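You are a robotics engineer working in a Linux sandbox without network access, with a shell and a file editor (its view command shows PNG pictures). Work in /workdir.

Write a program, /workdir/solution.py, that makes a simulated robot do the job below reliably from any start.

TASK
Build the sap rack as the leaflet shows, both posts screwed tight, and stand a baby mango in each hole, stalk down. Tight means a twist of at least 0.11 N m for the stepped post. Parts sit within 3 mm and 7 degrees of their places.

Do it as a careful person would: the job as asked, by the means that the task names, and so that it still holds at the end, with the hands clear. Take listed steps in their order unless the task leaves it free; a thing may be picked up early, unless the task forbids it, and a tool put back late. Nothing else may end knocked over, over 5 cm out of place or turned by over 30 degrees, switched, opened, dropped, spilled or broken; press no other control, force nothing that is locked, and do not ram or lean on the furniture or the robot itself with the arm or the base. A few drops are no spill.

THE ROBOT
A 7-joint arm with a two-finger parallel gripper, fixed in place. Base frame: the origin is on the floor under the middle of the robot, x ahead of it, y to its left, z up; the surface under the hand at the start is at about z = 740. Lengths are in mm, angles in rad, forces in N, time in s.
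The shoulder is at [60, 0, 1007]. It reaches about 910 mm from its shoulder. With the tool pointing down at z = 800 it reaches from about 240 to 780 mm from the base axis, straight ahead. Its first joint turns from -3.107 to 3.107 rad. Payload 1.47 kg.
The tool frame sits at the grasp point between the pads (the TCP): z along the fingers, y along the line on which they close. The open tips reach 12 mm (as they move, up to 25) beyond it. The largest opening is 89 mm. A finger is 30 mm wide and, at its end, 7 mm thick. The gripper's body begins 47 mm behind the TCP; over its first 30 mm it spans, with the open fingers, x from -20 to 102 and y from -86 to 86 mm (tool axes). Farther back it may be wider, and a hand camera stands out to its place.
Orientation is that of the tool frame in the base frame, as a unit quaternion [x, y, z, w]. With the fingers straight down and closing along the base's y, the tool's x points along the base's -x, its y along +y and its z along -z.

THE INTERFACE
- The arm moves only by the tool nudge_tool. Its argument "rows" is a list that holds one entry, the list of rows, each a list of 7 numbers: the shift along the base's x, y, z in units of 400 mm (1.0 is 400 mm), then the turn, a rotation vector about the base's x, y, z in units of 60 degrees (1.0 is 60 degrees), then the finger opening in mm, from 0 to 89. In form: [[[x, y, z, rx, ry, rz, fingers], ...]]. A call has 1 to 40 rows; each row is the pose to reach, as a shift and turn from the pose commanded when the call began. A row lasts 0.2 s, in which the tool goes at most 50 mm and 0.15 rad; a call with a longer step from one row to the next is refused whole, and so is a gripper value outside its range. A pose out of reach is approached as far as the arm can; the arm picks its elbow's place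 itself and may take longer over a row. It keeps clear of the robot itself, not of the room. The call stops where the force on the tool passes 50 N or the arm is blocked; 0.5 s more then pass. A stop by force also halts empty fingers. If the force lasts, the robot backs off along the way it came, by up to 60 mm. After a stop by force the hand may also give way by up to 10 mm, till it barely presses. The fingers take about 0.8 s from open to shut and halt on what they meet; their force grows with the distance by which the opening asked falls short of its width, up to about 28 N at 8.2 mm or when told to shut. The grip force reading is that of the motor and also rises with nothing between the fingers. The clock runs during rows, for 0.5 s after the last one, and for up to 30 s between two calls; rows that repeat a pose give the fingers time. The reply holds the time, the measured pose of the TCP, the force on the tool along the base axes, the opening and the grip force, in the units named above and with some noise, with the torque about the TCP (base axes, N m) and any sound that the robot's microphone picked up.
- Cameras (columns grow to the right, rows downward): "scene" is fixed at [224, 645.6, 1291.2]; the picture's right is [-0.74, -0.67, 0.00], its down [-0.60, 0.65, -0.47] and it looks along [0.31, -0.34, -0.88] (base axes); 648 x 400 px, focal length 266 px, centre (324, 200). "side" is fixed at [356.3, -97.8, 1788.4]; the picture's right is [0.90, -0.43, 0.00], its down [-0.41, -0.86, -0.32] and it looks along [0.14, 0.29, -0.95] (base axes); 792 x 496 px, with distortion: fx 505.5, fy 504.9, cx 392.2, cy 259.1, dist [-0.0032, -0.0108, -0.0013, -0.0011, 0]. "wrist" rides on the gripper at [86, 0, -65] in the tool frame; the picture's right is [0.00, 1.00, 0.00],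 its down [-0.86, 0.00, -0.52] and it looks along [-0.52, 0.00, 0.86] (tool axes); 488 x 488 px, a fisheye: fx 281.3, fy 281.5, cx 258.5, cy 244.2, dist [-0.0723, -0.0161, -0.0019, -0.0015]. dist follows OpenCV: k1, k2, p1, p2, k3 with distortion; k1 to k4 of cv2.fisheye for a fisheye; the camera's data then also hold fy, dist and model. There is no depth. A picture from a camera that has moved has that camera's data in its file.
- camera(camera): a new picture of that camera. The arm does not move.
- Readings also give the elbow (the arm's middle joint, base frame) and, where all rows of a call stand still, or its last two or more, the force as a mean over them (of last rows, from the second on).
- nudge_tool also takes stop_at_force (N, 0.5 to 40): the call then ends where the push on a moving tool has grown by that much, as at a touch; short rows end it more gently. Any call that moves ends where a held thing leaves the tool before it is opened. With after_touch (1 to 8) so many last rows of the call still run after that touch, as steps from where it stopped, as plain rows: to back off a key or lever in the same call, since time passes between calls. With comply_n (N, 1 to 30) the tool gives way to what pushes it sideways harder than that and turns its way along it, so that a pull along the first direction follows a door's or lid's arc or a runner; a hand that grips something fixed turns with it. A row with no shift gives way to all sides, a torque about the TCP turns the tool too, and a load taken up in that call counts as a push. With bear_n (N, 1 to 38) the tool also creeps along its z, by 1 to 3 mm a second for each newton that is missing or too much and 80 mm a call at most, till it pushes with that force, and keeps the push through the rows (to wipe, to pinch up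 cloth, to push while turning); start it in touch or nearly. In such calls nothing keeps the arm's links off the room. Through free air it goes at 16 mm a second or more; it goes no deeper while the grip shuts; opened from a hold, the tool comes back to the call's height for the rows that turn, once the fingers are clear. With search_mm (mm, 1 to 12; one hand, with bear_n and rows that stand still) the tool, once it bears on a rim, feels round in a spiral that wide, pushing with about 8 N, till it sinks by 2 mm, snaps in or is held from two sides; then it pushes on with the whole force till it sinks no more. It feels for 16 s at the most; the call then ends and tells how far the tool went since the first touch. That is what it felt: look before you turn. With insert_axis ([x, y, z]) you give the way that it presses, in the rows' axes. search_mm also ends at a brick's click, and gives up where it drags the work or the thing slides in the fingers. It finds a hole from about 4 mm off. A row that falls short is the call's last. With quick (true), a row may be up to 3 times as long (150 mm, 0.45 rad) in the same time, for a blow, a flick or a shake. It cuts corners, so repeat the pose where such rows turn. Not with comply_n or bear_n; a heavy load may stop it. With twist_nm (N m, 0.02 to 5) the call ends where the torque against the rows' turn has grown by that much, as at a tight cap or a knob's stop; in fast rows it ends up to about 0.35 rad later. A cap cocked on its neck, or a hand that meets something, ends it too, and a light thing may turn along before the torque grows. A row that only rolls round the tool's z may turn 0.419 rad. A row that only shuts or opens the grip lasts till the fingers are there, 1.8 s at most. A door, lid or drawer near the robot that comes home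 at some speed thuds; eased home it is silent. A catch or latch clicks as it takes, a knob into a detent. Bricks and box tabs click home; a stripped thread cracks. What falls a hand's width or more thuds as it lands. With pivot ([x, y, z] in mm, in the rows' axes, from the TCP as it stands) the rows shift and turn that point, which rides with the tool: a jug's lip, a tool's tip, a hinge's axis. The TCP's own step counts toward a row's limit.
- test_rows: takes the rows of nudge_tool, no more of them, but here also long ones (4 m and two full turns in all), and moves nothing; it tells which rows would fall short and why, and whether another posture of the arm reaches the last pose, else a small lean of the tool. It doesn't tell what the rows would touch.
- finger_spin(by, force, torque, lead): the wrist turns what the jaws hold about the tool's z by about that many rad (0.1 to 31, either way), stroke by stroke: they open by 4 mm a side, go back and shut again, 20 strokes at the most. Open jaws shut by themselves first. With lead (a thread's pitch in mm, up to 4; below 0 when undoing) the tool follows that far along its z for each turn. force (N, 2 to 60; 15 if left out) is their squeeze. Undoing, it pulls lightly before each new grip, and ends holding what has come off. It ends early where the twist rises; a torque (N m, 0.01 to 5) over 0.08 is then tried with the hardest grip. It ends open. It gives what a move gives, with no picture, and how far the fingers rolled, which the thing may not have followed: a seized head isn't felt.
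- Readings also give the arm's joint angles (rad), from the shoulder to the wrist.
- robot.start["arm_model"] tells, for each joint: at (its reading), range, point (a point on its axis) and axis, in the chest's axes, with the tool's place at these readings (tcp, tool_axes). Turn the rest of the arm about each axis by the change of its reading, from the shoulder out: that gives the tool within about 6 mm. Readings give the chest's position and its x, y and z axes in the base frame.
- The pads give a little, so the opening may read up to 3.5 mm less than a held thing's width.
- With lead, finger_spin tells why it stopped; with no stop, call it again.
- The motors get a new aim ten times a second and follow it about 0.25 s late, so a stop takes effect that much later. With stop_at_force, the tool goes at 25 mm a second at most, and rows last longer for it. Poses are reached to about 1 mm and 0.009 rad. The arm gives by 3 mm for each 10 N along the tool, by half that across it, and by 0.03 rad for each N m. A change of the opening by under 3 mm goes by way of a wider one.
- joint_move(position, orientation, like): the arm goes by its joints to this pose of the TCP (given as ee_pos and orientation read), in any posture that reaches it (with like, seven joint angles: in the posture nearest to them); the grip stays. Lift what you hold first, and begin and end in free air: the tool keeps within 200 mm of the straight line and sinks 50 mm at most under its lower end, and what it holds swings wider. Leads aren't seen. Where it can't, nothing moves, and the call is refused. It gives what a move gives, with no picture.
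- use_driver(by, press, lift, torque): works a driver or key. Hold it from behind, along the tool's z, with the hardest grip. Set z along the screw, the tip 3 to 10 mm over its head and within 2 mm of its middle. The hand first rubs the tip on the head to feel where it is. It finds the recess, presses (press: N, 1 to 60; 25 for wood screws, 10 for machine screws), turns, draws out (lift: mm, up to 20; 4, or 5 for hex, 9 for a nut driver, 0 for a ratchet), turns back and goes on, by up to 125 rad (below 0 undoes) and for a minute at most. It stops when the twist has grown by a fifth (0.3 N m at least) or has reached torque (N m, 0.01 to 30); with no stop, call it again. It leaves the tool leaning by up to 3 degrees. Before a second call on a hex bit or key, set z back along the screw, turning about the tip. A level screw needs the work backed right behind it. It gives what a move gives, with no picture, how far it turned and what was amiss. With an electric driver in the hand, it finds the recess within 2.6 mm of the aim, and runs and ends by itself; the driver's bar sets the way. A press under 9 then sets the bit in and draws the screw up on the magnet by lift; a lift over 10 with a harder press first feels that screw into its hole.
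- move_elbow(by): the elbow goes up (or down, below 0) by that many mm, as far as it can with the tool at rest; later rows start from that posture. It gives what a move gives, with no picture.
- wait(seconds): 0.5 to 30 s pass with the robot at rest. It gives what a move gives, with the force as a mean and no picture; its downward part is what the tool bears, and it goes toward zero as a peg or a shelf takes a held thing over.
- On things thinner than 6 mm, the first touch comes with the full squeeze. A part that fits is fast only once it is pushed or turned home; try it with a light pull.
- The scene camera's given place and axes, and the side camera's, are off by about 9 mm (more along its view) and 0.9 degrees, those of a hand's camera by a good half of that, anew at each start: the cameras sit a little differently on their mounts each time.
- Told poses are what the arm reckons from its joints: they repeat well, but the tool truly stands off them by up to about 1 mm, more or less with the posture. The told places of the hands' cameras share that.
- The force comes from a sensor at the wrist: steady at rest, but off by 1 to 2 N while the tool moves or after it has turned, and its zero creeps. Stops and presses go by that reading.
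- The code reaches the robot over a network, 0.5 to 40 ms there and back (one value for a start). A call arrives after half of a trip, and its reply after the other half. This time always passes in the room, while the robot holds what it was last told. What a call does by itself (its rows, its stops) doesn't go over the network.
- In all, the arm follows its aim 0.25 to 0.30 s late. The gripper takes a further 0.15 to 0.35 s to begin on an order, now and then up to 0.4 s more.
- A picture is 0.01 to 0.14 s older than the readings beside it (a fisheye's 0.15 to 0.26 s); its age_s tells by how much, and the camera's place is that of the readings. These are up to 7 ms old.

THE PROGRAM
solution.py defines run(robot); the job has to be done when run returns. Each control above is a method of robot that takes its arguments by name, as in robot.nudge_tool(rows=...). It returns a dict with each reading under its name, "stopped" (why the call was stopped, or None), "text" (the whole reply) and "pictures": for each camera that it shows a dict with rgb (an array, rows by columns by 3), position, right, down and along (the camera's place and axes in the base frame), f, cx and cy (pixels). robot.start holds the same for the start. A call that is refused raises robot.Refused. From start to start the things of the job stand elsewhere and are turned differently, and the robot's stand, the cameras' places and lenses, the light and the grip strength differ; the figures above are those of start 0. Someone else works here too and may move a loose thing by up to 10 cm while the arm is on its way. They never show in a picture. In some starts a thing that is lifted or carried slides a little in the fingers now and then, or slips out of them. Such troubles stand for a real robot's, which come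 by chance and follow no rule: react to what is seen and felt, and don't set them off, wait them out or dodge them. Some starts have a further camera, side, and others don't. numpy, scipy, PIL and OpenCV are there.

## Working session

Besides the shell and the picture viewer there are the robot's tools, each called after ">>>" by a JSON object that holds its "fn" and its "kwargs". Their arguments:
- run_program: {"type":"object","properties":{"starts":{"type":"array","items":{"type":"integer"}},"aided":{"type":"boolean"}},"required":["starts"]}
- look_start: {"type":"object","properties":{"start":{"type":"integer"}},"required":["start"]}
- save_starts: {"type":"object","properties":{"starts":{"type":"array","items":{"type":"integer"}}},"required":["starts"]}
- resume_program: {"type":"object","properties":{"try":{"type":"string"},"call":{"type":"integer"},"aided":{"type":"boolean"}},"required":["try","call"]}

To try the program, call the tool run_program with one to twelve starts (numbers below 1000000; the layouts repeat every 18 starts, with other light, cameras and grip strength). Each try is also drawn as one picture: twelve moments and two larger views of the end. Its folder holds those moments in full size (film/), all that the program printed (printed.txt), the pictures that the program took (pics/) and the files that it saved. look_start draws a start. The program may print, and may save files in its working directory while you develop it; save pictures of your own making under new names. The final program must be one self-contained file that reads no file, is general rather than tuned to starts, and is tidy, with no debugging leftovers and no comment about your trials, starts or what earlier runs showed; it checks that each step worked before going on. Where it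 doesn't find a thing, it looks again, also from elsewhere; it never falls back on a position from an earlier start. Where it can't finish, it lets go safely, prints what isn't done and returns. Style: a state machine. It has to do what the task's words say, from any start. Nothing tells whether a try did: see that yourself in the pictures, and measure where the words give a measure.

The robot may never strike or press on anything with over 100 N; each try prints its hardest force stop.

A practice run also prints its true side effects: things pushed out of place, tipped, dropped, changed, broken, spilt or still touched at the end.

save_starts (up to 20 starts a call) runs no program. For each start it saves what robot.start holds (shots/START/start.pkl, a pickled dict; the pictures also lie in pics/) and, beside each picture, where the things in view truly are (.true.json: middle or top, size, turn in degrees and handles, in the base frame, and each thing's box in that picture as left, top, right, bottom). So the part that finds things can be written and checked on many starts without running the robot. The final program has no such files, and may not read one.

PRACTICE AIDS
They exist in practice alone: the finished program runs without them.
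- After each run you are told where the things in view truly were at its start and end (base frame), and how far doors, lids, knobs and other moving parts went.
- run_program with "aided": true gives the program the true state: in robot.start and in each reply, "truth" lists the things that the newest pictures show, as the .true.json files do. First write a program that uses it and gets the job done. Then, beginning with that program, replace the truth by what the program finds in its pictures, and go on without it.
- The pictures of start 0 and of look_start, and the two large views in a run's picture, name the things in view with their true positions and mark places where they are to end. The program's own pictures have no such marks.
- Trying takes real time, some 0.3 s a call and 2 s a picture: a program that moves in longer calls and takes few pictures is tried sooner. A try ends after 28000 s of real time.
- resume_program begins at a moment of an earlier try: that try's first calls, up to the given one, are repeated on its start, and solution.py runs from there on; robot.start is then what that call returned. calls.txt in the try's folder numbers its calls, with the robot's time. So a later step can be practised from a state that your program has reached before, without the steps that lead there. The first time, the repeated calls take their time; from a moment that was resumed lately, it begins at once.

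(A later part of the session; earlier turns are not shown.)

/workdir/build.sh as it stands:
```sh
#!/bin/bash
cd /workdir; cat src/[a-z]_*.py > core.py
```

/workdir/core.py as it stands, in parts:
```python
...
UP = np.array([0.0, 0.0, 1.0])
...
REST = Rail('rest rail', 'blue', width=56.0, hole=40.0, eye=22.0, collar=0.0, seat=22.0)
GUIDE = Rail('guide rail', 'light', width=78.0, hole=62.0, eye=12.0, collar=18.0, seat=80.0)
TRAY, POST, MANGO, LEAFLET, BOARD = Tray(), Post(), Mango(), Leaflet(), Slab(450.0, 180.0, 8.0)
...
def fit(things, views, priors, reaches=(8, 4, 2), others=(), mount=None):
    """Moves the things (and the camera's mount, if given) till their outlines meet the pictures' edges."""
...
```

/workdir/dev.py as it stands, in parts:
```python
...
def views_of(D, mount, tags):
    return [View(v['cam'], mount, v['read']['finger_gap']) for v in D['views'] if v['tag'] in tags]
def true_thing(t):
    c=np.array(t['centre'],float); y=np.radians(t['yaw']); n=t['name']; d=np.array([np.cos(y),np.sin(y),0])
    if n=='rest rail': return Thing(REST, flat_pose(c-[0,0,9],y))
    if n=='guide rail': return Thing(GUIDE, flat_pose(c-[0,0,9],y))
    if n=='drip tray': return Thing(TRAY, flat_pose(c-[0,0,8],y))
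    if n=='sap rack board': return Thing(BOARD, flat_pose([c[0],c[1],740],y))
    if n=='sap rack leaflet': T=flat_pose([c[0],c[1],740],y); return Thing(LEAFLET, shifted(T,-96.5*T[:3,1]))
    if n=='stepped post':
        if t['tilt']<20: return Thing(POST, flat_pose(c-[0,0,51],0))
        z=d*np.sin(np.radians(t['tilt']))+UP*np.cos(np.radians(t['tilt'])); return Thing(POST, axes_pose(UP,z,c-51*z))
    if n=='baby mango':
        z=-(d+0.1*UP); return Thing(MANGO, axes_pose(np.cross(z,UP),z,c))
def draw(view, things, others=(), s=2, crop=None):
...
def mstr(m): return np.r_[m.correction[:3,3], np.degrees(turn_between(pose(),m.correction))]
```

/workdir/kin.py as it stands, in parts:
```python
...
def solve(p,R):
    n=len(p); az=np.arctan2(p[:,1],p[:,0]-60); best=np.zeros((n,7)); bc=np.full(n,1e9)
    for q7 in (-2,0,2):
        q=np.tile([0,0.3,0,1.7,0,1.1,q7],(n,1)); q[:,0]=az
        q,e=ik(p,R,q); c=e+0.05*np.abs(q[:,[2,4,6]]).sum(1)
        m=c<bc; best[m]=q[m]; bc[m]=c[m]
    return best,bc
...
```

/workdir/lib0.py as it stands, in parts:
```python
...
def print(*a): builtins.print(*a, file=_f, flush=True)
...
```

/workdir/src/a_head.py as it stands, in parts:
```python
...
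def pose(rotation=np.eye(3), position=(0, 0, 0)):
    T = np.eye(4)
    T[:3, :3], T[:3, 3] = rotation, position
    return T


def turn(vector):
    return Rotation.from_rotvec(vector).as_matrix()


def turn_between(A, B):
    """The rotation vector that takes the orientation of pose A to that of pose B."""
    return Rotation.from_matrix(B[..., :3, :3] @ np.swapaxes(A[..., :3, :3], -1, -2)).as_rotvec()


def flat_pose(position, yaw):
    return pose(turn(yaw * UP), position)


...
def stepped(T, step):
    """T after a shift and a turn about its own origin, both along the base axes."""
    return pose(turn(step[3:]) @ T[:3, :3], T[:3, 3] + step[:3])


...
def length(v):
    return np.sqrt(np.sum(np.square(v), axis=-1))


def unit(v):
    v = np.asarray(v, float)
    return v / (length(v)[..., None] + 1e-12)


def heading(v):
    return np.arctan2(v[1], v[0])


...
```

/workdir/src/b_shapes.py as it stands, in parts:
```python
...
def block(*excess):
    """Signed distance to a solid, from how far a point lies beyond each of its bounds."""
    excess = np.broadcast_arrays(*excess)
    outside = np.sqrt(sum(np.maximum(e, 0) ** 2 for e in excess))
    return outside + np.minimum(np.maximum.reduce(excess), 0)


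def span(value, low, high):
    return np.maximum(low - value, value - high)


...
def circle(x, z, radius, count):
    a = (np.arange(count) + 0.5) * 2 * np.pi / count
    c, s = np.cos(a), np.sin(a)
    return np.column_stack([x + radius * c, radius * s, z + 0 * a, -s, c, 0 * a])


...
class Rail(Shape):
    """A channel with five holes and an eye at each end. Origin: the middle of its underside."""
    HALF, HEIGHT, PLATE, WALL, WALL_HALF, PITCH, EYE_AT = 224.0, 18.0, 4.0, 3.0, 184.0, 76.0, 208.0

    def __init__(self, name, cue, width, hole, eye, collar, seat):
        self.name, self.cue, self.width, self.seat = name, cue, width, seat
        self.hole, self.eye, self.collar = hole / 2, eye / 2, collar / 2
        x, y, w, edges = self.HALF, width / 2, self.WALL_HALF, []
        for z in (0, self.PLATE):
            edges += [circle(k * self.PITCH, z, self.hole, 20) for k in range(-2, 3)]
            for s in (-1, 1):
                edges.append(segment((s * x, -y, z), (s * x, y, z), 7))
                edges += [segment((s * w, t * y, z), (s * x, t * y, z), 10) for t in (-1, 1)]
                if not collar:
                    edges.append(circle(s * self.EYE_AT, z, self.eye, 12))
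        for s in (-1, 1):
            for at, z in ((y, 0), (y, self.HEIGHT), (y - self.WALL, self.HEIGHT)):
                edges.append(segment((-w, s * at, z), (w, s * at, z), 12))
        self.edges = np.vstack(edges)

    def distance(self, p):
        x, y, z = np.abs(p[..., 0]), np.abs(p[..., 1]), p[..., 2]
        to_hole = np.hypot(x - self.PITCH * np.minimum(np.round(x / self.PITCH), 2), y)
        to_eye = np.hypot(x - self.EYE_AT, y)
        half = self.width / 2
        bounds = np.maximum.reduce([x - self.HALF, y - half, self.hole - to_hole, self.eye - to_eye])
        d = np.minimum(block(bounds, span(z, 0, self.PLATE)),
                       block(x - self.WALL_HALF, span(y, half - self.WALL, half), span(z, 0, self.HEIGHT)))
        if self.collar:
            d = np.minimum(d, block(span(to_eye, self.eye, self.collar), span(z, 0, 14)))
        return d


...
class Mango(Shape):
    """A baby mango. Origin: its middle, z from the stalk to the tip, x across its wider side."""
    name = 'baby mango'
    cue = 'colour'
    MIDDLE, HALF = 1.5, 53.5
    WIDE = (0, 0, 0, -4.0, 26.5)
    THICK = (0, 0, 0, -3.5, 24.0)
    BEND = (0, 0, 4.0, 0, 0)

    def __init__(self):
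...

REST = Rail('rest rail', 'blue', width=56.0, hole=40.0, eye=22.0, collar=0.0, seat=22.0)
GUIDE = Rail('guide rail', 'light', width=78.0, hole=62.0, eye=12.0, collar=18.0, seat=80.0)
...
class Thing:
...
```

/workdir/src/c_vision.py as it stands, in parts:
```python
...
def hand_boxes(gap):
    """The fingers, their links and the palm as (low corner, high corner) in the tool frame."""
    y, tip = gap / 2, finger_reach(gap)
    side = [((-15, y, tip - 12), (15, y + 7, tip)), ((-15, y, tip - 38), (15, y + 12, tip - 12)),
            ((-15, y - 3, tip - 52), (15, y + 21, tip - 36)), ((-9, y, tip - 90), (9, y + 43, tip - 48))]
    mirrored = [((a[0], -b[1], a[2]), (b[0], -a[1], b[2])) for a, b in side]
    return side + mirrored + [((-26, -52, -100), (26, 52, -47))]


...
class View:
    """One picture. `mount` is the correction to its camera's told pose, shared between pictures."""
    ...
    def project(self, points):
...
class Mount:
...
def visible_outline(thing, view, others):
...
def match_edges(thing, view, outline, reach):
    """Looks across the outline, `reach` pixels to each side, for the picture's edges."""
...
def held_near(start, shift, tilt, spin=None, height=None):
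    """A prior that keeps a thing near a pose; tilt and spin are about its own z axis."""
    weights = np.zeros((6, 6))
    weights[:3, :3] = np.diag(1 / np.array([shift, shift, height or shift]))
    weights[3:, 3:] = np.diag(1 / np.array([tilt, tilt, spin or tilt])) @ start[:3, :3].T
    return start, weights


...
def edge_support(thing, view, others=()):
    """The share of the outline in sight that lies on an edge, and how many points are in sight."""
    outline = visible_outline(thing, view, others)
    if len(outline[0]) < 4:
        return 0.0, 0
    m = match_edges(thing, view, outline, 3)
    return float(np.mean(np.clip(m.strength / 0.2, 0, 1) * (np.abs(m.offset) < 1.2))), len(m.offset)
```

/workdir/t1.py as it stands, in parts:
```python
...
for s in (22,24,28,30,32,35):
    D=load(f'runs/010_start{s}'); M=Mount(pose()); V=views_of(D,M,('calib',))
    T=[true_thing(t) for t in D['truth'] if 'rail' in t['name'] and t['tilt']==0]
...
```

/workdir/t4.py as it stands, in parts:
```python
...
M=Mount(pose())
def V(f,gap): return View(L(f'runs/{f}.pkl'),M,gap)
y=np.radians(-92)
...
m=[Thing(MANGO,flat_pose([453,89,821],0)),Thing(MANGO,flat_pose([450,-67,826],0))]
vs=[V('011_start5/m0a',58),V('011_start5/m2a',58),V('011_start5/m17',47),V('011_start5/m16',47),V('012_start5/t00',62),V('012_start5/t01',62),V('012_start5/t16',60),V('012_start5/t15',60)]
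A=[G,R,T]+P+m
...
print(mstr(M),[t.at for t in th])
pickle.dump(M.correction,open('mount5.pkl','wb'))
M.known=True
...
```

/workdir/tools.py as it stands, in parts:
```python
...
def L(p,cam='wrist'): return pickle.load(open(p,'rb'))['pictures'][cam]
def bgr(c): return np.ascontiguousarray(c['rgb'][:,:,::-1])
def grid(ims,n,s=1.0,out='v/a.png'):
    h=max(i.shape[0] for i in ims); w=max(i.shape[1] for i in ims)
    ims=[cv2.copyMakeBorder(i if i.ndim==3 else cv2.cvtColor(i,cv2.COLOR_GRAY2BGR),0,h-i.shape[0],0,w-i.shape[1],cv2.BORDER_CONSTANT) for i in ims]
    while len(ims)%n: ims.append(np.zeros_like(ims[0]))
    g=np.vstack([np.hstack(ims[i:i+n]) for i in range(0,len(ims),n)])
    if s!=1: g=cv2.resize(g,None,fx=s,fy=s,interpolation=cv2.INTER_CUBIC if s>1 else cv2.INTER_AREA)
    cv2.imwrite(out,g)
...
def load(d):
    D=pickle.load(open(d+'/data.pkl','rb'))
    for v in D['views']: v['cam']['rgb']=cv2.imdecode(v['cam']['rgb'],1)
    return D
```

View /workdir/v/a.png

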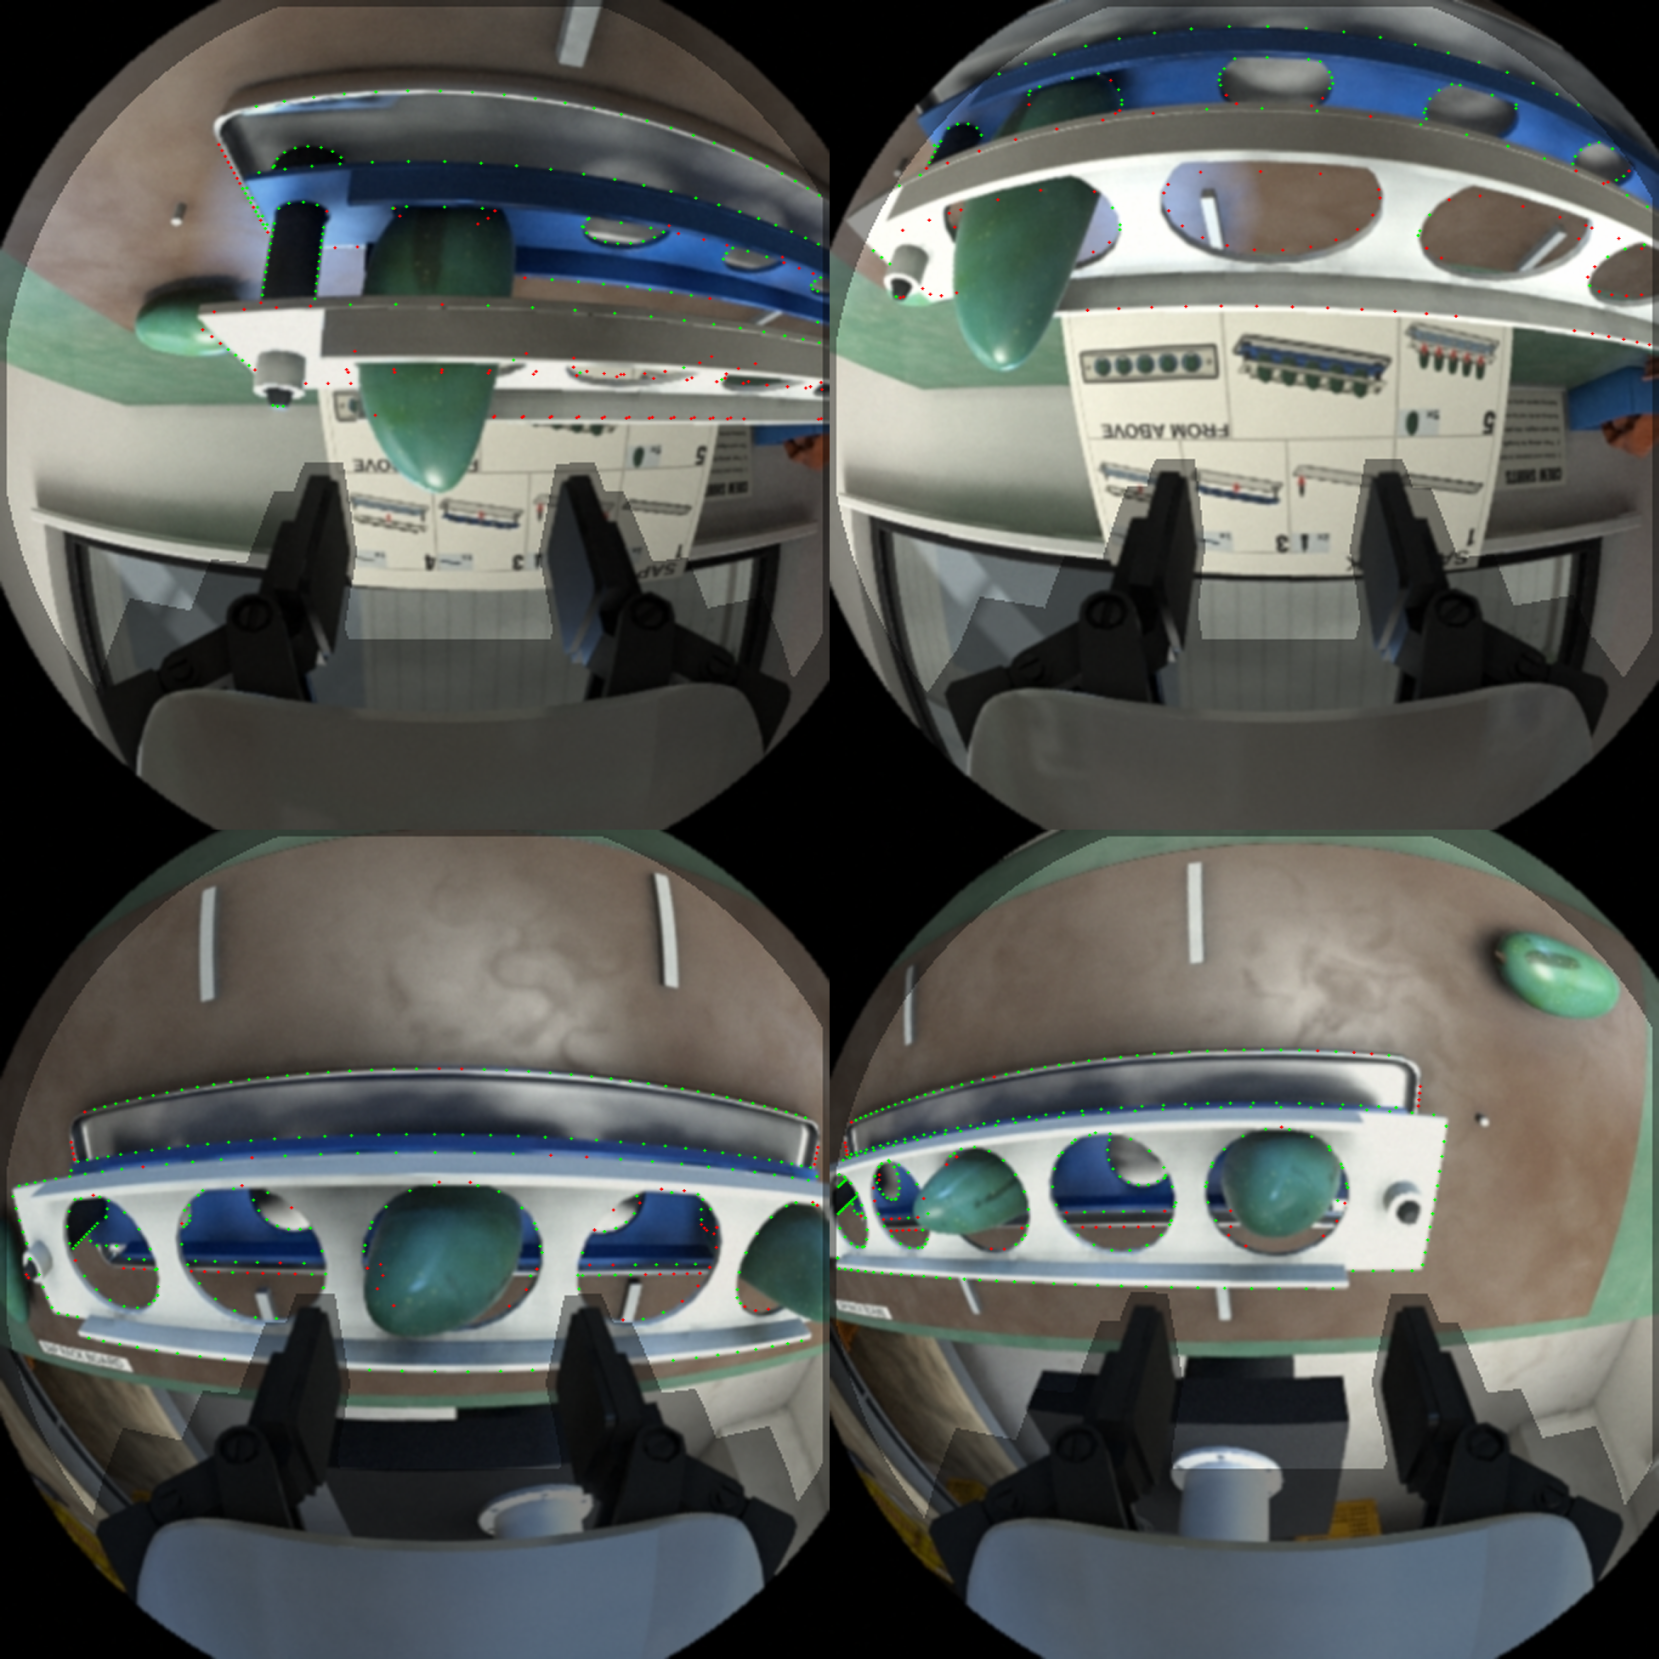

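```bash
cd /workdir && cat > shapefit.py <<'E'
"""dev: joint fit of poses, mounts and shape parameters."""
from dev import *
def joint(groups, make, theta, sig, reaches=(4,3,2,2), verbose=True):
    """groups: list of (mount, fitmount, [(thing, key, views, prior, others)]); make(theta)->{key: shape with .pts()}"""
    theta=np.array(theta,float); th0=theta.copy(); n=len(theta)
    items=[(g,it) for g in range(len(groups)) for it in groups[g][2]]
    size=n+6*len(groups)+6*len(items)
    for reach in reaches:
      for rep in range(2):
        S=make(theta); dS=[make(theta+0.01*e) for e in np.eye(n)]
        pts=lambda s: s.grid.reshape(-1,3) if hasattr(s,'grid') else s.edges[:,:3]
        D={k:np.stack([(pts(d[k])-pts(S[k]))*100 for d in dS],-1) for k in S}
        rows=[];off=[];w=[]
        for g,it in items:
            if it[1]: it[0].shape=S[it[1]]
        for j,(g,(t,key,views,prior,others)) in enumerate(items):
            for v in views:
                o=visible_outline(t,v,others)
                if len(o[0])<4: continue
                m=match_edges(t,v,o,reach); row=np.zeros((len(m.points),size))
                c=n+6*len(groups)+6*j; row[:,c:c+6]=np.hstack([m.slope,np.cross(m.points-t.at,m.slope)])
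                if groups[g][1]:
                    R,eye=v.pose[:3,:3],v.pose[:3,3]; row[:,n+6*g:n+6*g+6]=-np.hstack([m.slope@R,np.cross(m.points-eye,m.slope)@R])
                if key:
                    from scipy.spatial import cKDTree
                    idx=cKDTree(pts(t.shape)).query(o[0])[1]
                    row[:,:n]=np.einsum('ni,nik->nk',m.slope@t.pose[:3,:3],D[key][idx])
                rows.append(row.astype(np.float32));off.append(m.offset);w.append(np.clip(m.strength/0.25,0,1))
        A,b,w=np.vstack(rows),np.concatenate(off),np.concatenate(w)
        H=np.zeros((size,size)); gg=np.zeros(size)
        H[:n,:n]=np.diag(1/np.array(sig,float)**2); gg[:n]=(th0-theta)/np.array(sig,float)**2
        for g in range(len(groups)): H[n+6*g:n+6*g+6,n+6*g:n+6*g+6]=np.diag([.1]*3+[1e3]*3)
        for j,(g,(t,key,views,(st,W),others)) in enumerate(items):
            c=n+6*len(groups)+6*j; e=np.r_[st[:3,3]-t.at,turn_between(t.pose,st)]
            H[c:c+6,c:c+6]=W.T@W; gg[c:c+6]=W.T@W@e
        step=np.zeros(size)
        for sc in (.6,.3,.25):
            r=w/(1+((b-A@step)/(0.2+sc*reach))**2)**2; Ar=A*r[:,None].astype(np.float32); HH=H+A.T@Ar
            step=np.linalg.solve(HH,gg+Ar.T@b)
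        theta+=step[:n]
        for g in range(len(groups)): groups[g][0].correction=groups[g][0].correction@stepped(pose(),step[n+6*g:n+6*g+6])
        for j,(g,it) in enumerate(items): c=n+6*len(groups)+6*j; it[0].pose=stepped(it[0].pose,step[c:c+6])
      if verbose: print(reach,len(b),'med',round(float(np.median(np.abs(b))),3),theta)
    print('sd',np.sqrt(np.diag(np.linalg.inv(HH))[:n]))
    return theta
E
cat > t5.py <<'E'
from shapefit import *
from tools import L
class R2(Rail):
    def __init__(s,name,cue,th,eye,collar):
        s.name,s.cue=name,cue
        s.z0,s.z1,s.top,s.yo,s.yi,s.hole,s.X,s.yp,s.P=th; s.eye=eye/2; s.collar=collar/2
        def seg(a,b,n):
            a,b=np.array(a,float),np.array(b,float); return np.hstack([a+np.outer((np.arange(n)+.5)/n,b-a),np.tile(unit(b-a),(n,1))])
        E=[];x=s.X;w=184
        for z in (s.z0,s.z1):
            E+=[circle(k*s.P,z,s.hole,20) for k in range(-2,3)]
            for q in (-1,1):
                E.append(seg((q*x,-s.yp,z),(q*x,s.yp,z),10)); E+=[seg((q*w,t*s.yp,z),(q*x,t*s.yp,z),4) for t in (-1,1)]
        for q in (-1,1):
            for at,z in ((s.yo,0),(s.yo,s.top),(s.yi,s.top)): E.append(seg((-w,q*at,z),(w,q*at,z),30))
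        s.edges=np.vstack(E)
    def distance(s,p):
        x,y,z=np.abs(p[...,0]),np.abs(p[...,1]),p[...,2]
        th=np.hypot(x-s.P*np.minimum(np.round(x/s.P),2),y); te=np.hypot(x-208,y)
        b=np.maximum.reduce([x-s.X,y-s.yp,s.hole-th,s.eye-te])
        d=np.minimum(block(b,span(z,s.z0,s.z1)),block(x-184,span(y,s.yi,s.yo),span(z,0,s.top)))
        if s.collar: d=np.minimum(d,block(span(te,s.eye,s.collar),span(z,0,16)))
        return d
make=lambda t:{'rest rail':R2('rest rail','blue',t[:9],22,0),'guide rail':R2('guide rail','light',t[9:],12,18)}
groups=[]
for s in (22,24,28,30,32,35):
    D=load(f'runs/010_start{s}'); M=Mount(pose()); V=views_of(D,M,('calib',))
    T=[true_thing(t) for t in D['truth'] if 'rail' in t['name'] and t['tilt']==0]
    pr=[held_near(t.pose,3,0.002,0.05,0.3) for t in T]
    fit(T,V,pr,(14,8,4,2),mount=M)
    groups.append((M,True,[(t,t.shape.name,V,p,()) for t,p in zip(T,pr)]))
M=Mount(pickle.load(open('mount5.pkl','rb')))
def V(f,gap): return View(L(f'runs/{f}.pkl'),M,gap)
y=np.radians(-90); its=[]
t=Thing(GUIDE,flat_pose([590,90,756],y)); its.append((t,'guide rail',[V('006_start5/g0',89),V('006_start5/g1',89),V('006_start5/g2',89),V('003_start5/guide1',89)],held_near(t.pose,3,.002,.05,.3),()))
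t=Thing(REST,flat_pose([345,90,756],y)); its.append((t,'rest rail',[V('005_start5/r0',89),V('005_start5/r1',89),V('005_start5/r2',89),V('003_start5/rest0',89),V('003_start5/rest1',89)],held_near(t.pose,3,.002,.05,.3),()))
y=np.radians(-92)
for vs in ([V('011_start5/m0a',58),V('011_start5/m17',47),V('011_start5/m16',47)],[V('012_start5/t00',62),V('012_start5/t01',62)]):
    G=Thing(GUIDE,flat_pose([452,88,832],y)); R=Thing(REST,flat_pose([450,88,774],y))
    m=[Thing(MANGO,flat_pose([453,89,821],0)),Thing(MANGO,flat_pose([450,-67,826],0))]
    its+=[(G,'guide rail',vs,held_near(G.pose,2,.05),m),(R,'rest rail',vs,held_near(R.pose,2,.02),m+[G])]
groups.append((M,True,its))
th=joint(groups,make,[0,4,18,28,25,20,224,28,76, 0,4,18,39,36,31,224,39,76],[3]*18,(6,4,3,2,2))
for g in groups: print(mstr(g[0]),[ (np.round(i[0].at-i[3][0][:3,3],1), np.round(np.degrees(turn_between(i[3][0],i[0].pose)),1)) for i in g[2]])
pickle.dump(M.correction,open('mount5.pkl','wb'))
E
python3 t5.py | sed 's/array//g'
```

```text
6 11902 med 0.246 [  1.21   2.82  16.73  28.03  24.07  19.58 224.22  28.03  76.01   2.07   2.2   17.92  38.44  36.18  30.98 224.52  39.17  76.04]
4 7026 med 0.329 [  3.43   3.33  18.73  27.54  24.41  19.27 224.05  28.31  75.77   5.1    5.18  20.99  36.92  36.15  31.11 223.39  43.01  75.85]
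3 2604 med 0.305 [  3.77   3.99  18.36  27.77  24.45  19.53 224.32  28.53  75.76   5.21   4.2   21.86  36.39  36.32  31.22 223.77  40.02  76.43]
2 7088 med 0.578 [  3.5    3.47  17.94  27.75  24.41  19.41 224.    29.62  75.86   2.85   2.57  20.65  36.78  36.91  30.97 224.47  39.25  76.02]
2 8322 med 0.574 [  3.57   3.56  17.48  27.87  24.32  19.6  223.74  28.83  75.94   1.38   2.67  17.15  38.91  35.52  31.1  224.24  39.04  76.06]
sd [0.32 0.31 0.26 0.08 0.14 0.09 0.37 0.56 0.09 0.15 0.15 0.24 0.08 0.13 0.03 0.11 0.07 0.03]
[ 3.67 -2.92  6.45 -0.63  0.31 -0.33] [(([-0.1,  0. , -0.1]), ([ 0., -0., -0.]))]
[5.76 1.62 0.9  0.62 0.04 0.04] [(([-0.1,  0.6,  0. ]), ([-0. , -0. ,  0.1])), (([-0.4, -0.1,  0.3]), ([-0. , -0.1,  0.1]))]
[-1.73  3.44 -3.42  0.01 -0.1   0.38] [(([-0. ,  0.4, -0.1]), ([0. , 0. , 0.4])), (([-0.7, -0.1, -0.1]), ([-0.,  0.,  0.]))]
[ 5.39 -2.51 11.31  0.14 -0.1  -0.11] [(([ 0.6, -0.2, -0.2]), ([-0., -0.,  0.])), (([-0.6, -0.1,  0. ]), ([-0., -0.,  0.]))]
[ 3.19  1.58 -6.36  0.2  -0.41 -0.57] [(([-0.8,  0. , -0.4]), ([-0. , -0. ,  0.1]))]
[-0.09  2.    2.71  0.18  0.06  0.19] [(([ 1. ,  0.5, -0.3]), ([-0. ,  0. ,  0.1])), (([ 0.4,  1.4, -0. ]), ([-0. , -0. ,  0.2]))]
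[-3.31  2.19 -9.76 -0.05  0.25 -0.22] [(([ 0.4, -0.4,  0.1]), ([0.1, 0. , 0. ])), (([ 0.4, -0.2, -0.2]), ([ 0.2, -0. ,  0. ])), (([-0.5, -0.8,  1.1]), ([ 0.1, -1.7,  0.2])), (([ 0.5,  0.6, -0.2]), ([ 0.1, -0.9,  0. ])), (([ 0.4, -0.5,  0.5]), ([-0.4, -0.2,  0. ])), (([ 0.9, -0.3, -0.2]), ([-0.2,  0. , -0. ]))]
```

```bash
cd /workdir && cat > t2.py <<'E'
from tools import *
def crop(f,x,y,w=160,h=120,s=4):
    i=bgr(L(f'runs/{f}.pkl'))[y:y+h,x:x+w]; return cv2.resize(np.clip((i/255.)**0.8*255,0,255).astype(np.uint8),None,fx=s,fy=s,interpolation=cv2.INTER_CUBIC)
grid([crop('011_start5/m0a',100,130),crop('011_start5/m07',90,70),crop('011_start5/m08',60,220),crop('011_start5/m17',170,60)],2)
E
python3 t2.py
```

```text
(no output)
```

View /workdir/v/a.png

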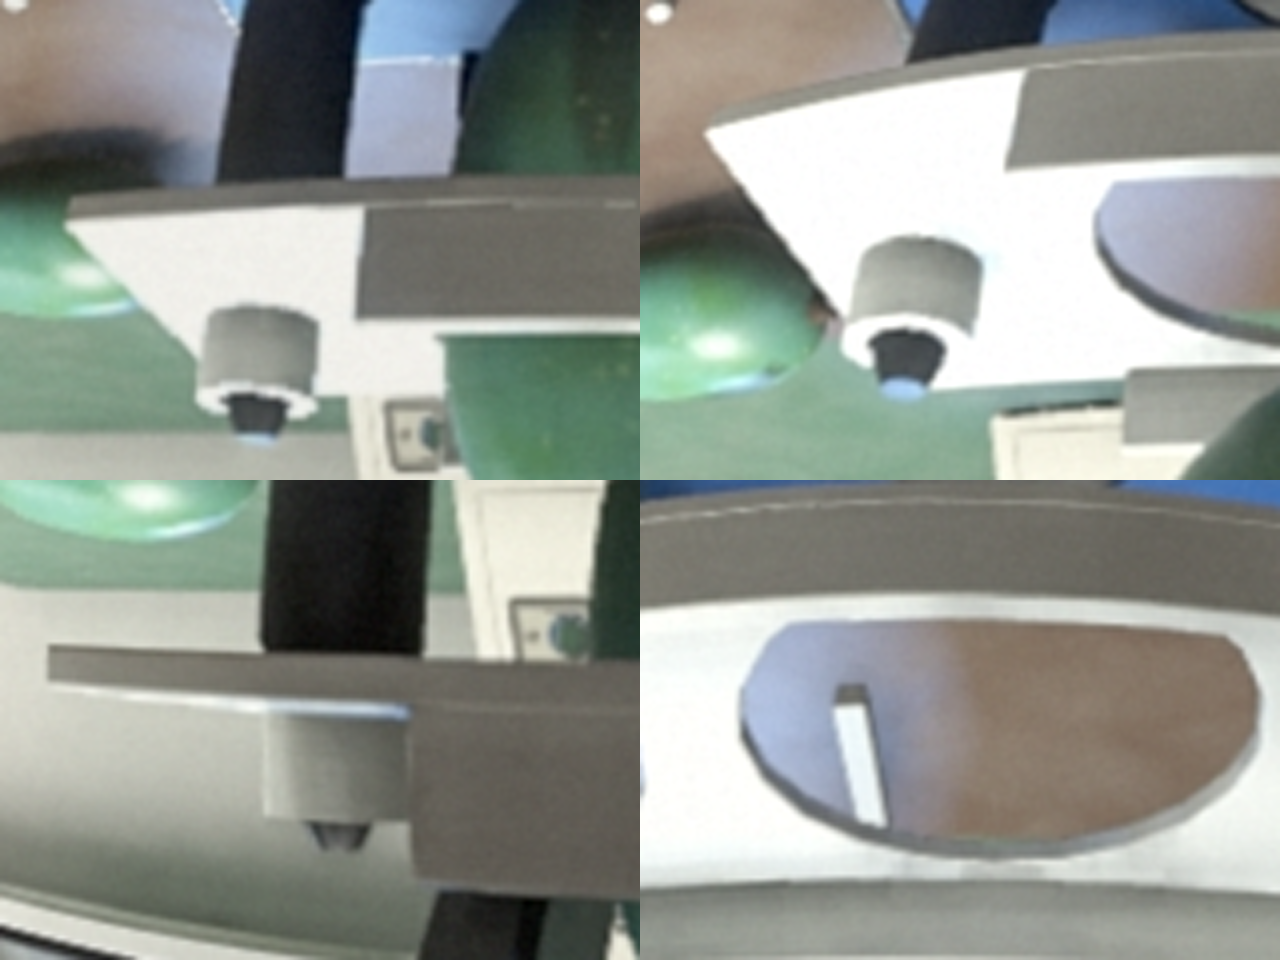

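```bash
cd /workdir && python3 - <<'E'
s=open('t5.py').read()
s=s.replace("for z in (s.z0,s.z1):","for z in ((s.z1,) if collar else (s.z0,s.z1)):").replace("for at,z in ((s.yo,0),(s.yo,s.top),(s.yi,s.top)):","for at,z in ((s.yo,0),(s.yo,s.top),(s.yi,s.top))[bool(collar):]:")
s=s.replace("[3]*18,(6,4,3,2,2)","[.01,1,2,2,2,2,2,2,2]*2,(4,3,2,2)")
open('t5.py','w').write(s)
E
python3 t5.py | sed 's/array//g'
```

```text
4 6682 med 0.166 [  0.     2.48  16.01  28.21  23.98  19.73 224.07  27.8   76.02   0.     2.37  16.7   39.01  35.42  31.08 224.3   39.2   76.04]
3 7185 med 0.17 [  0.     1.97  15.67  28.27  23.97  19.66 224.39  28.    76.04   0.     2.23  16.51  39.06  35.39  31.07 224.36  39.18  76.05]
2 7382 med 0.172 [  0.     1.8   15.52  28.31  24.    19.67 224.48  28.03  76.07   0.     2.16  16.47  39.07  35.43  31.07 224.4   39.18  76.07]
2 7403 med 0.172 [  0.     1.78  15.49  28.32  23.99  19.67 224.48  28.03  76.06   0.     2.14  16.47  39.06  35.43  31.07 224.4   39.18  76.06]
sd [0.01 0.12 0.19 0.06 0.15 0.03 0.14 0.09 0.04 0.01 0.17 0.25 0.11 0.14 0.03 0.11 0.08 0.03]
[ 3.45 -2.72  6.64 -0.56  0.34 -0.33] [(([0.1, 0.1, 0. ]), ([ 0., -0., -0.]))]
[5.86 1.71 1.29 0.7  0.03 0.05] [(([-0.3,  0.5,  0.5]), ([-0. ,  0. ,  0.1])), (([-0.2,  0.1,  0.2]), ([-0. , -0.1,  0.1]))]
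[-1.71  3.33 -3.25  0.03 -0.1   0.37] [(([-0.2,  0.1,  0.2]), ([-0. ,  0. ,  0.4])), (([-0.6,  0. , -0.1]), ([-0.,  0.,  0.]))]
[ 5.34 -2.56 11.55  0.17 -0.09 -0.11] [(([ 0.4, -0.4,  0.3]), ([-0.1,  0. ,  0. ])), (([-0.4,  0. , -0. ]), ([-0., -0.,  0.]))]
[ 3.03  1.77 -6.23  0.27 -0.38 -0.55] [(([-0.7,  0.1, -0.2]), ([-0. , -0. ,  0.1]))]
[0.19 1.94 3.02 0.21 0.01 0.16] [(([ 0.7,  0.6, -0. ]), ([-0. ,  0. ,  0.1])), (([0.6, 1.4, 0.1]), ([-0. , -0. ,  0.2]))]
[-3.14  1.78 -9.06  0.01  0.22 -0.2 ] [(([ 0.3, -0.5, -0.1]), ([ 0.1,  0. , -0. ])), (([ 0.3, -0.2,  0.1]), ([ 0.2, -0. , -0. ])), (([-0.5, -0.5,  1.2]), ([-0.1, -4.2,  0.2])), (([0.8, 0.9, 1. ]), ([ 0.2, -1.3, -0.2])), (([ 0.6, -0.6,  0.3]), ([-0.3, -0.5, -0. ])), (([ 1.1, -0.5, -0.2]), ([ 0.1, -0.4, -0.2]))]
```

```bash
cd /workdir && cat > t6.py <<'E'
exec(open('t5.py').read().split("th=joint")[0])
S=make([0,4,18,28,25,20,224,28,76, 0,4,18,39,36,31,224,39,76])
import scipy.linalg
for gi,(M,_,its) in enumerate(groups):
    its=its[:2]
    for it in its: it[0].shape=S[it[1]]
    for free in ((),(0,),(1,),(0,1),(2,3)):
        th=[i[0] for i in its]; views=[i[2] for i in its]
        for t,v,i in zip(th,views,its): pass
        if not free:
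            for _ in range(2):
                if gi<6: fit(th,views[0],[held_near(t.pose,3,0.002,0.05,30) for t in th],(3,2,2),mount=M)
        rows=[];off=[];w=[]
        for j,(t,V) in enumerate(zip(th,views)):
            for v in V:
                o=visible_outline(t,v,())
                if len(o[0])<4: continue
                m=match_edges(t,v,o,2); row=np.zeros((len(m.points),22))
                row[:,10+6*j:16+6*j]=np.hstack([m.slope,np.cross(m.points-t.at,m.slope)])
                R,eye=v.pose[:3,:3],v.pose[:3,3]; row[:,4:10]=-np.hstack([m.slope@R,np.cross(m.points-eye,m.slope)@R])
                d=m.points-eye; r=length(d); ray=unit(d); c=ray@R[:,2]; a=np.arccos(c); e=unit(ray*c[:,None]-R[:,2]); s=np.sum(m.slope*e,1)*r
                row[:,0]=s*a*0.01; row[:,1]=s*a**3*0.01
                uv=v.project(m.points); J=np.stack([v.project(m.points+q)-uv for q in .1*np.eye(3)],-1)*10
                ac=np.einsum('nij,ni->nj',np.linalg.pinv(J),m.slope); row[:,2:4]=ac
                rows.append(row);off.append(m.offset);w.append(np.clip(m.strength/.25,0,1))
        A,b,w=np.vstack(rows),np.concatenate(off),np.concatenate(w)
        H=np.diag([1e-3 if k in free else 1e9 for k in range(4)]+[1e-3]*6+[1e-3,1e-3,1e-3,1e5,1e5,1]*2); x=np.zeros(22)
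        for _ in range(5):
            r=w/(1+((b-A@x)/.6)**2)**2; x=np.linalg.solve(H+A.T@(A*r[:,None]),A.T@(r*b))
        print(gi,free,'intr',x[:4],'mount',mstr(M)[:3]+x[4:7],'z',[round(t.at[2]+x[12+6*j]-756,2) for j,t in enumerate(th)],'rms',round(np.sqrt(np.sum(r*(b-A@x)**2)/r.sum()),3))
E
python3 t6.py | sed 's/np.float64//g'
```

```text
0 () intr [ 0.  0.  0. -0.] mount [ 3.49 -2.52  6.81] z [(-1.47)] rms 0.179
0 (0,) intr [ 0.1 -0.   0.  -0. ] mount [ 3.5  -2.54  6.51] z [(-1.5)] rms 0.178
0 (1,) intr [ 0.    0.01  0.   -0.  ] mount [ 3.49 -2.51  6.79] z [(-1.47)] rms 0.178
0 (0, 1) intr [ 0.26 -0.1   0.   -0.  ] mount [ 3.51 -2.76  6.18] z [(-1.61)] rms 0.178
0 (2, 3) intr [ 0.   -0.    0.21 -0.1 ] mount [ 3.48 -2.52  6.78] z [(-1.45)] rms 0.178
1 () intr [-0.  0.  0. -0.] mount [6.07 2.23 0.85] z [(-0.41), (-0.46)] rms 0.228
1 (0,) intr [-0.01  0.    0.   -0.  ] mount [6.07 2.24 0.87] z [(-0.4), (-0.46)] rms 0.228
1 (1,) intr [-0.    0.04  0.   -0.  ] mount [6.08 2.3  0.78] z [(-0.42), (-0.44)] rms 0.227
1 (0, 1) intr [-0.15  0.09  0.   -0.  ] mount [6.08 2.45 1.15] z [(-0.38), (-0.36)] rms 0.227
1 (2, 3) intr [-0.   -0.    0.54 -0.4 ] mount [6.01 2.24 0.79] z [(-0.44), (-0.38)] rms 0.224
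2 () intr [ 0. -0.  0.  0.] mount [-1.75  3.69 -3.25] z [(-1.12), (-1.43)] rms 0.195
2 (0,) intr [ 0.03 -0.    0.    0.  ] mount [-1.75  3.68 -3.35] z [(-1.13), (-1.44)] rms 0.195
2 (1,) intr [ 0.   -0.05  0.    0.  ] mount [-1.75  3.62 -3.16] z [(-1.1), (-1.45)] rms 0.195
2 (0, 1) intr [ 0.2  -0.11  0.   -0.  ] mount [-1.75  3.45 -3.68] z [(-1.15), (-1.55)] rms 0.195
2 (2, 3) intr [ 0.   -0.    0.51  0.14] mount [-1.78  3.71 -3.22] z [(-1.11), (-1.44)] rms 0.194
3 () intr [-0. -0.  0.  0.] mount [ 5.35 -2.16 11.41] z [(-1.13), (-1.15)] rms 0.207
3 (0,) intr [-0.05 -0.    0.   -0.  ] mount [ 5.34 -2.14 11.58] z [(-1.12), (-1.13)] rms 0.207
3 (1,) intr [ 0.   -0.07  0.   -0.  ] mount [ 5.33 -2.29 11.55] z [(-1.12), (-1.19)] rms 0.207
3 (0, 1) intr [ 0.13 -0.12  0.   -0.  ] mount [ 5.34 -2.41 11.23] z [(-1.15), (-1.25)] rms 0.207
3 (2, 3) intr [ 0.   -0.    0.66 -0.  ] mount [ 5.29 -2.14 11.41] z [(-1.13), (-1.13)] rms 0.204
4 () intr [ 0. -0.  0.  0.] mount [ 3.14  1.71 -5.93] z [(-1.95)] rms 0.182
4 (0,) intr [ 0.03 -0.    0.    0.  ] mount [ 3.14  1.7  -6.04] z [(-1.97)] rms 0.182
4 (1,) intr [ 0.   -0.04  0.   -0.  ] mount [ 3.15  1.65 -5.84] z [(-1.97)] rms 0.183
4 (0, 1) intr [ 0.33 -0.18  0.   -0.  ] mount [ 3.19  1.35 -6.65] z [(-2.14)] rms 0.181
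4 (2, 3) intr [ 0.   -0.    0.66 -0.  ] mount [ 3.13  1.74 -5.94] z [(-1.93)] rms 0.181
5 () intr [ 0. -0.  0. -0.] mount [0.09 2.09 3.03] z [(-1.6), (-1.24)] rms 0.22
5 (0,) intr [ 0.07 -0.    0.   -0.  ] mount [0.1  2.06 2.79] z [(-1.61), (-1.27)] rms 0.219
5 (1,) intr [ 0.   -0.02  0.   -0.  ] mount [0.09 2.06 3.07] z [(-1.59), (-1.24)] rms 0.22
5 (0, 1) intr [ 0.18 -0.08  0.   -0.  ] mount [0.1  1.91 2.6 ] z [(-1.63), (-1.33)] rms 0.219
5 (2, 3) intr [ 0.   -0.    0.75 -0.18] mount [0.04 2.11 2.97] z [(-1.56), (-1.17)] rms 0.217
6 () intr [ 0. -0.  0. -0.] mount [ -3.55   4.2  -12.97] z [(2.9), (3.61)] rms 0.288
6 (0,) intr [ 0.08 -0.    0.   -0.  ] mount [ -3.53   4.29 -13.15] z [(2.97), (3.64)] rms 0.289
6 (1,) intr [ 0.   -0.02  0.   -0.  ] mount [ -3.56   4.2  -12.97] z [(2.92), (3.64)] rms 0.288
6 (0, 1) intr [ 0.13 -0.09  0.   -0.  ] mount [ -3.54   4.35 -13.29] z [(3.1), (3.78)] rms 0.289
6 (2, 3) intr [ 0.   -0.    1.37 -0.69] mount [ -3.61   3.75 -12.27] z [(2.08), (2.78)] rms 0.285
```

```bash
cd /workdir && python3 - <<'E'
s=open('src/b_shapes.py').read()
s=s.replace("""        for z in (0, self.PLATE):
            edges += [circle(k""","""        lower = [0] if cue == 'blue' else []        # a white rail's shaded sides show no clear lower edge
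        for z in lower + [self.PLATE]:
            edges += [circle(k""")
s=s.replace("for at, z in ((y, 0), (y, self.HEIGHT), (y - self.WALL, self.HEIGHT)):","for at, z in [(y, z) for z in lower + [self.HEIGHT]] + [(y - self.WALL, self.HEIGHT)]:")
s=s.replace("18.0, 4.0, 3.0, 184.0","18.0, 4.0, 3.6, 184.0").replace("span(z, 0, 14)","span(z, 0, 17)").replace("hole=40.0","hole=39.5")
open('src/b_shapes.py','w').write(s)
s=open('src/c_vision.py').read()
s=s.replace("    return side + mirrored + [((-26, -52, -100), (26, 52, -47))]","    return side + mirrored + [((-24, y, -100), (24, y + 26, -47)) for y in (-52, -26, 0, 26)]")
open('src/c_vision.py','w').write(s)
E
./build.sh; cat > t7.py <<'E'
from shapefit import *
from tools import L
class M2(Mango):
    def __init__(s,th):
        s.WIDE,s.THICK,s.BEND,s.SIDE=th[:5],th[5:10],np.r_[th[10:14],0],np.r_[th[14:16],0,0]; s.HALF=th[16]; s.MIDDLE=0
        Mango.__init__(s)
    def surface(s,t,a):
        p=Mango.surface(s,t,a); p[...,1]+=np.polyval(s.SIDE,t); return p
th0=np.r_[0,0,0,-4,26.5, 0,0,0,-3.5,24, 0,0,4,0, 0,0, 53.5]
S=M2(th0)
def roll(t): return Thing(t.shape,t.pose@pose(turn(np.pi*UP)))
def best(t,V,others=(),prior=(4,.15,.3)):
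    c=[]
    for q in (Thing(S,t.pose.copy()),roll(Thing(S,t.pose.copy()))):
        pr=held_near(q.pose,*prior); fit([q],V,[pr],(10,6,3,2),others=others)
        e=[edge_support(q,v) for v in V]; c.append((sum(a*n for a,n in e)/max(1,sum(n for a,n in e)),q,pr))
    c.sort(key=lambda x:-x[0]); return c[0]+(c[1][0],)
groups=[]
for s in (22,24,28,30,32,35):
    D=load(f'runs/010_start{s}'); M=Mount(pose()); V=views_of(D,M,('calib',))
    T=[true_thing(t) for t in D['truth'] if 'rail' in t['name'] and t['tilt']==0]
    fit(T,V,[held_near(t.pose,30,0.01,0.05) for t in T],(14,8,4,2,2),mount=M); M.known=True
    pickle.dump(M.correction,open(f'mount{s}.pkl','wb'))
    V=views_of(D,M,('calib','close')); its=[]
    for t in D['truth']:
        if 'mango' not in t['name']: continue
        q=true_thing(t); W=[v for v in V if length(v.pose[:3,3]-q.at)<330 and len(visible_outline(q,v,())[0])>40]
        if len(W)<2: continue
        sc,q,pr,sc2=best(q,W); its.append((q,'m',W,pr,())); q.truth=t
    groups.append((M,False,its))
M=Mount(pickle.load(open('mount5.pkl','rb')),True)
def V(f,gap): return View(L(f'runs/{f}.pkl'),M,gap)
its=[]
for c,y,fs in (([368,-253,771],-102,[('m02',75),('m03',75)]),([457,477,771],5,[('m12',75),('m13',75)]),([348,413,771],82,[('m22',75),('m23',75)]),([367,-253,1001],-102,[('m05',50)]),([348,413,1001],82,[('m25',50)])):
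    t=dict(name='baby mango',centre=c,yaw=y,tilt=6); W=[V('011_start5/'+f,g) for f,g in fs]
    sc,q,pr,sc2=best(true_thing(t),W,prior=(1.5,.1,.2)); its.append((q,'m',W,pr,())); q.truth=t; print(sc,sc2)
groups.append((M,False,its))
th=joint(groups,lambda t:{'m':M2(t)},th0,[5]*17,(6,4,3,2,2))
pickle.dump(th,open('mango.pkl','wb'))
S=M2(th); g=S.grid.reshape(-1,3); print(g.min(0),g.max(0))
for gr in groups:
    for it in gr[2]:
        q=it[0]; t=q.truth; print(t['tilt'],np.round(q.at-t['centre'],1),'yaw',round((np.degrees(heading(-q.axis))-t['yaw']+180)%360-180,1),'zrow',np.round(np.degrees(np.arcsin(q.pose[2,:3])),1),len(it[2]),round(np.mean([edge_support(q,v)[0] for v in it[2]]),2))
grid([draw(v,[it[0]],s=2,crop=(None,520)) for it in its for v in it[2]],4,.8)
E
python3 t7.py
```

```text
0.672977855155518 0.4932551681995392
0.6896615922451019 0.5542090237140656
0.7139253956930978 0.4121359066224434
0.49877697229385376 0.41952717304229736
0.7633374333381653 0.45578107237815857
6 4594 med 0.273 [-2.55 -1.74  6.03 -4.72 26.57 -1.97 -6.09  4.11 -2.72 21.77  1.93  2.58  5.35 -1.18 -0.02  0.11 54.56]
4 4596 med 0.214 [-2.82 -1.82  6.09 -4.75 26.61 -1.17 -5.42  3.56 -3.74 20.71  1.91  2.55  5.46 -1.24 -0.51 -0.1  54.65]
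3 4595 med 0.21 [-2.97 -1.87  6.16 -4.72 26.61 -0.05 -3.54  3.77 -4.75 19.83  1.92  2.63  5.44 -1.26 -0.74 -0.27 54.64]
2 4597 med 0.202 [-3.   -1.91  6.21 -4.66 26.6   0.52 -3.27  4.51 -5.07 19.16  1.91  2.58  5.45 -1.05 -0.71 -0.68 54.66]
2 4595 med 0.199 [-3.09 -1.85  6.28 -4.68 26.6   0.59 -3.1   4.71 -5.22 18.98  1.93  2.58  5.43 -1.05 -0.79 -0.81 54.66]
sd [0.64 0.36 0.36 0.21 0.04 3.1  2.58 2.58 1.54 0.81 0.36 0.26 0.25 0.99 0.6  0.39 0.09]
[-26.86 -20.27 -54.59] [28.23 20.11 54.59]
6 [0.3 0.4 1. ] yaw 0.7 zrow [-2.6 84.  -5.4] 3 1.0
6 [0.3 0.4 0.5] yaw 0.9 zrow [-3.  85.  -3.9] 3 1.0
6 [-0.6 -0.2  0.1] yaw 1.1 zrow [-7.3 81.6 -4.2] 2 0.99
6 [0.6 0.6 1.3] yaw 0.9 zrow [-4.  84.2 -4.2] 2 0.99
6 [-0.4  0.1  0.5] yaw 0.9 zrow [ 0.8 84.4 -5.6] 4 1.0
6 [-0.2 -0.2  1.2] yaw 1.4 zrow [-5.5 83.3 -3.8] 4 0.98
6 [0.4 0.3 2.4] yaw 1.3 zrow [ 3.4 86.4 -1.2] 3 1.0
6 [-0.9  0.8 -0.2] yaw 0.6 zrow [ 1.5 84.4 -5.3] 3 1.0
6 [-0.6  0.2  0.4] yaw 1.2 zrow [-4.5 83.3 -4.9] 2 0.97
6 [-0.3  0.4  0.4] yaw 0.8 zrow [-2.  86.3 -3.2] 2 0.99
6 [0.  0.9 1.6] yaw 0.7 zrow [-0.1 85.  -5. ] 2 0.86
6 [-0.8 -0.9  0.3] yaw 0.8 zrow [ 2.7 83.2 -6.2] 4 0.99
6 [ 1.9 -4.  -2.4] yaw -4.2 zrow [  2.3 -73.3 -16.5] 4 0.52
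6 [0.1 1.1 1.4] yaw 0.6 zrow [ 0.2 84.1 -5.9] 2 1.0
6 [-0.6 -0.5  1.2] yaw 0.7 zrow [-0.7 84.6 -5.3] 2 1.0
6 [-0.7 -0.5  0.4] yaw 0.8 zrow [-1.7 85.8 -3.8] 4 0.99
6 [-0.5 -1.   1. ] yaw 1.1 zrow [-6.1 82.  -5.1] 2 0.99
6 [-0.5  0.4  2. ] yaw 0.5 zrow [ 7.8 79.7 -6.6] 2 0.98
4 [ 0.3  2.9 -1.9] yaw 0.8 zrow [-5.3 84.2  2.2] 2 0.95
6 [0.1 1.4 0.4] yaw 0.9 zrow [-0.9 83.8 -6.1] 3 1.0
6 [-0.4  0.2  1.1] yaw 1.2 zrow [-6.  81.7 -5.6] 2 0.99
6 [ 2.5  1.1 -0.4] yaw 0.7 zrow [-0.1 85.4 -4.6] 2 1.0
6 [ 0.2 -0.1  0.7] yaw 0.7 zrow [ 2.6 84.4 -4.9] 2 0.97
6 [0.9 0.  1.1] yaw 0.3 zrow [-0.7 87.1 -2.9] 2 0.99
6 [-0.2 -0.1  1.2] yaw 0.7 zrow [-9.1 80.3 -3.3] 2 0.95
6 [ 1.7 -1.4 -2. ] yaw 0.2 zrow [21.  68.8 -2.5] 1 0.98
6 [-1.2  0.7 -2.3] yaw -0.3 zrow [22.7 67.1 -3.2] 1 0.89
```

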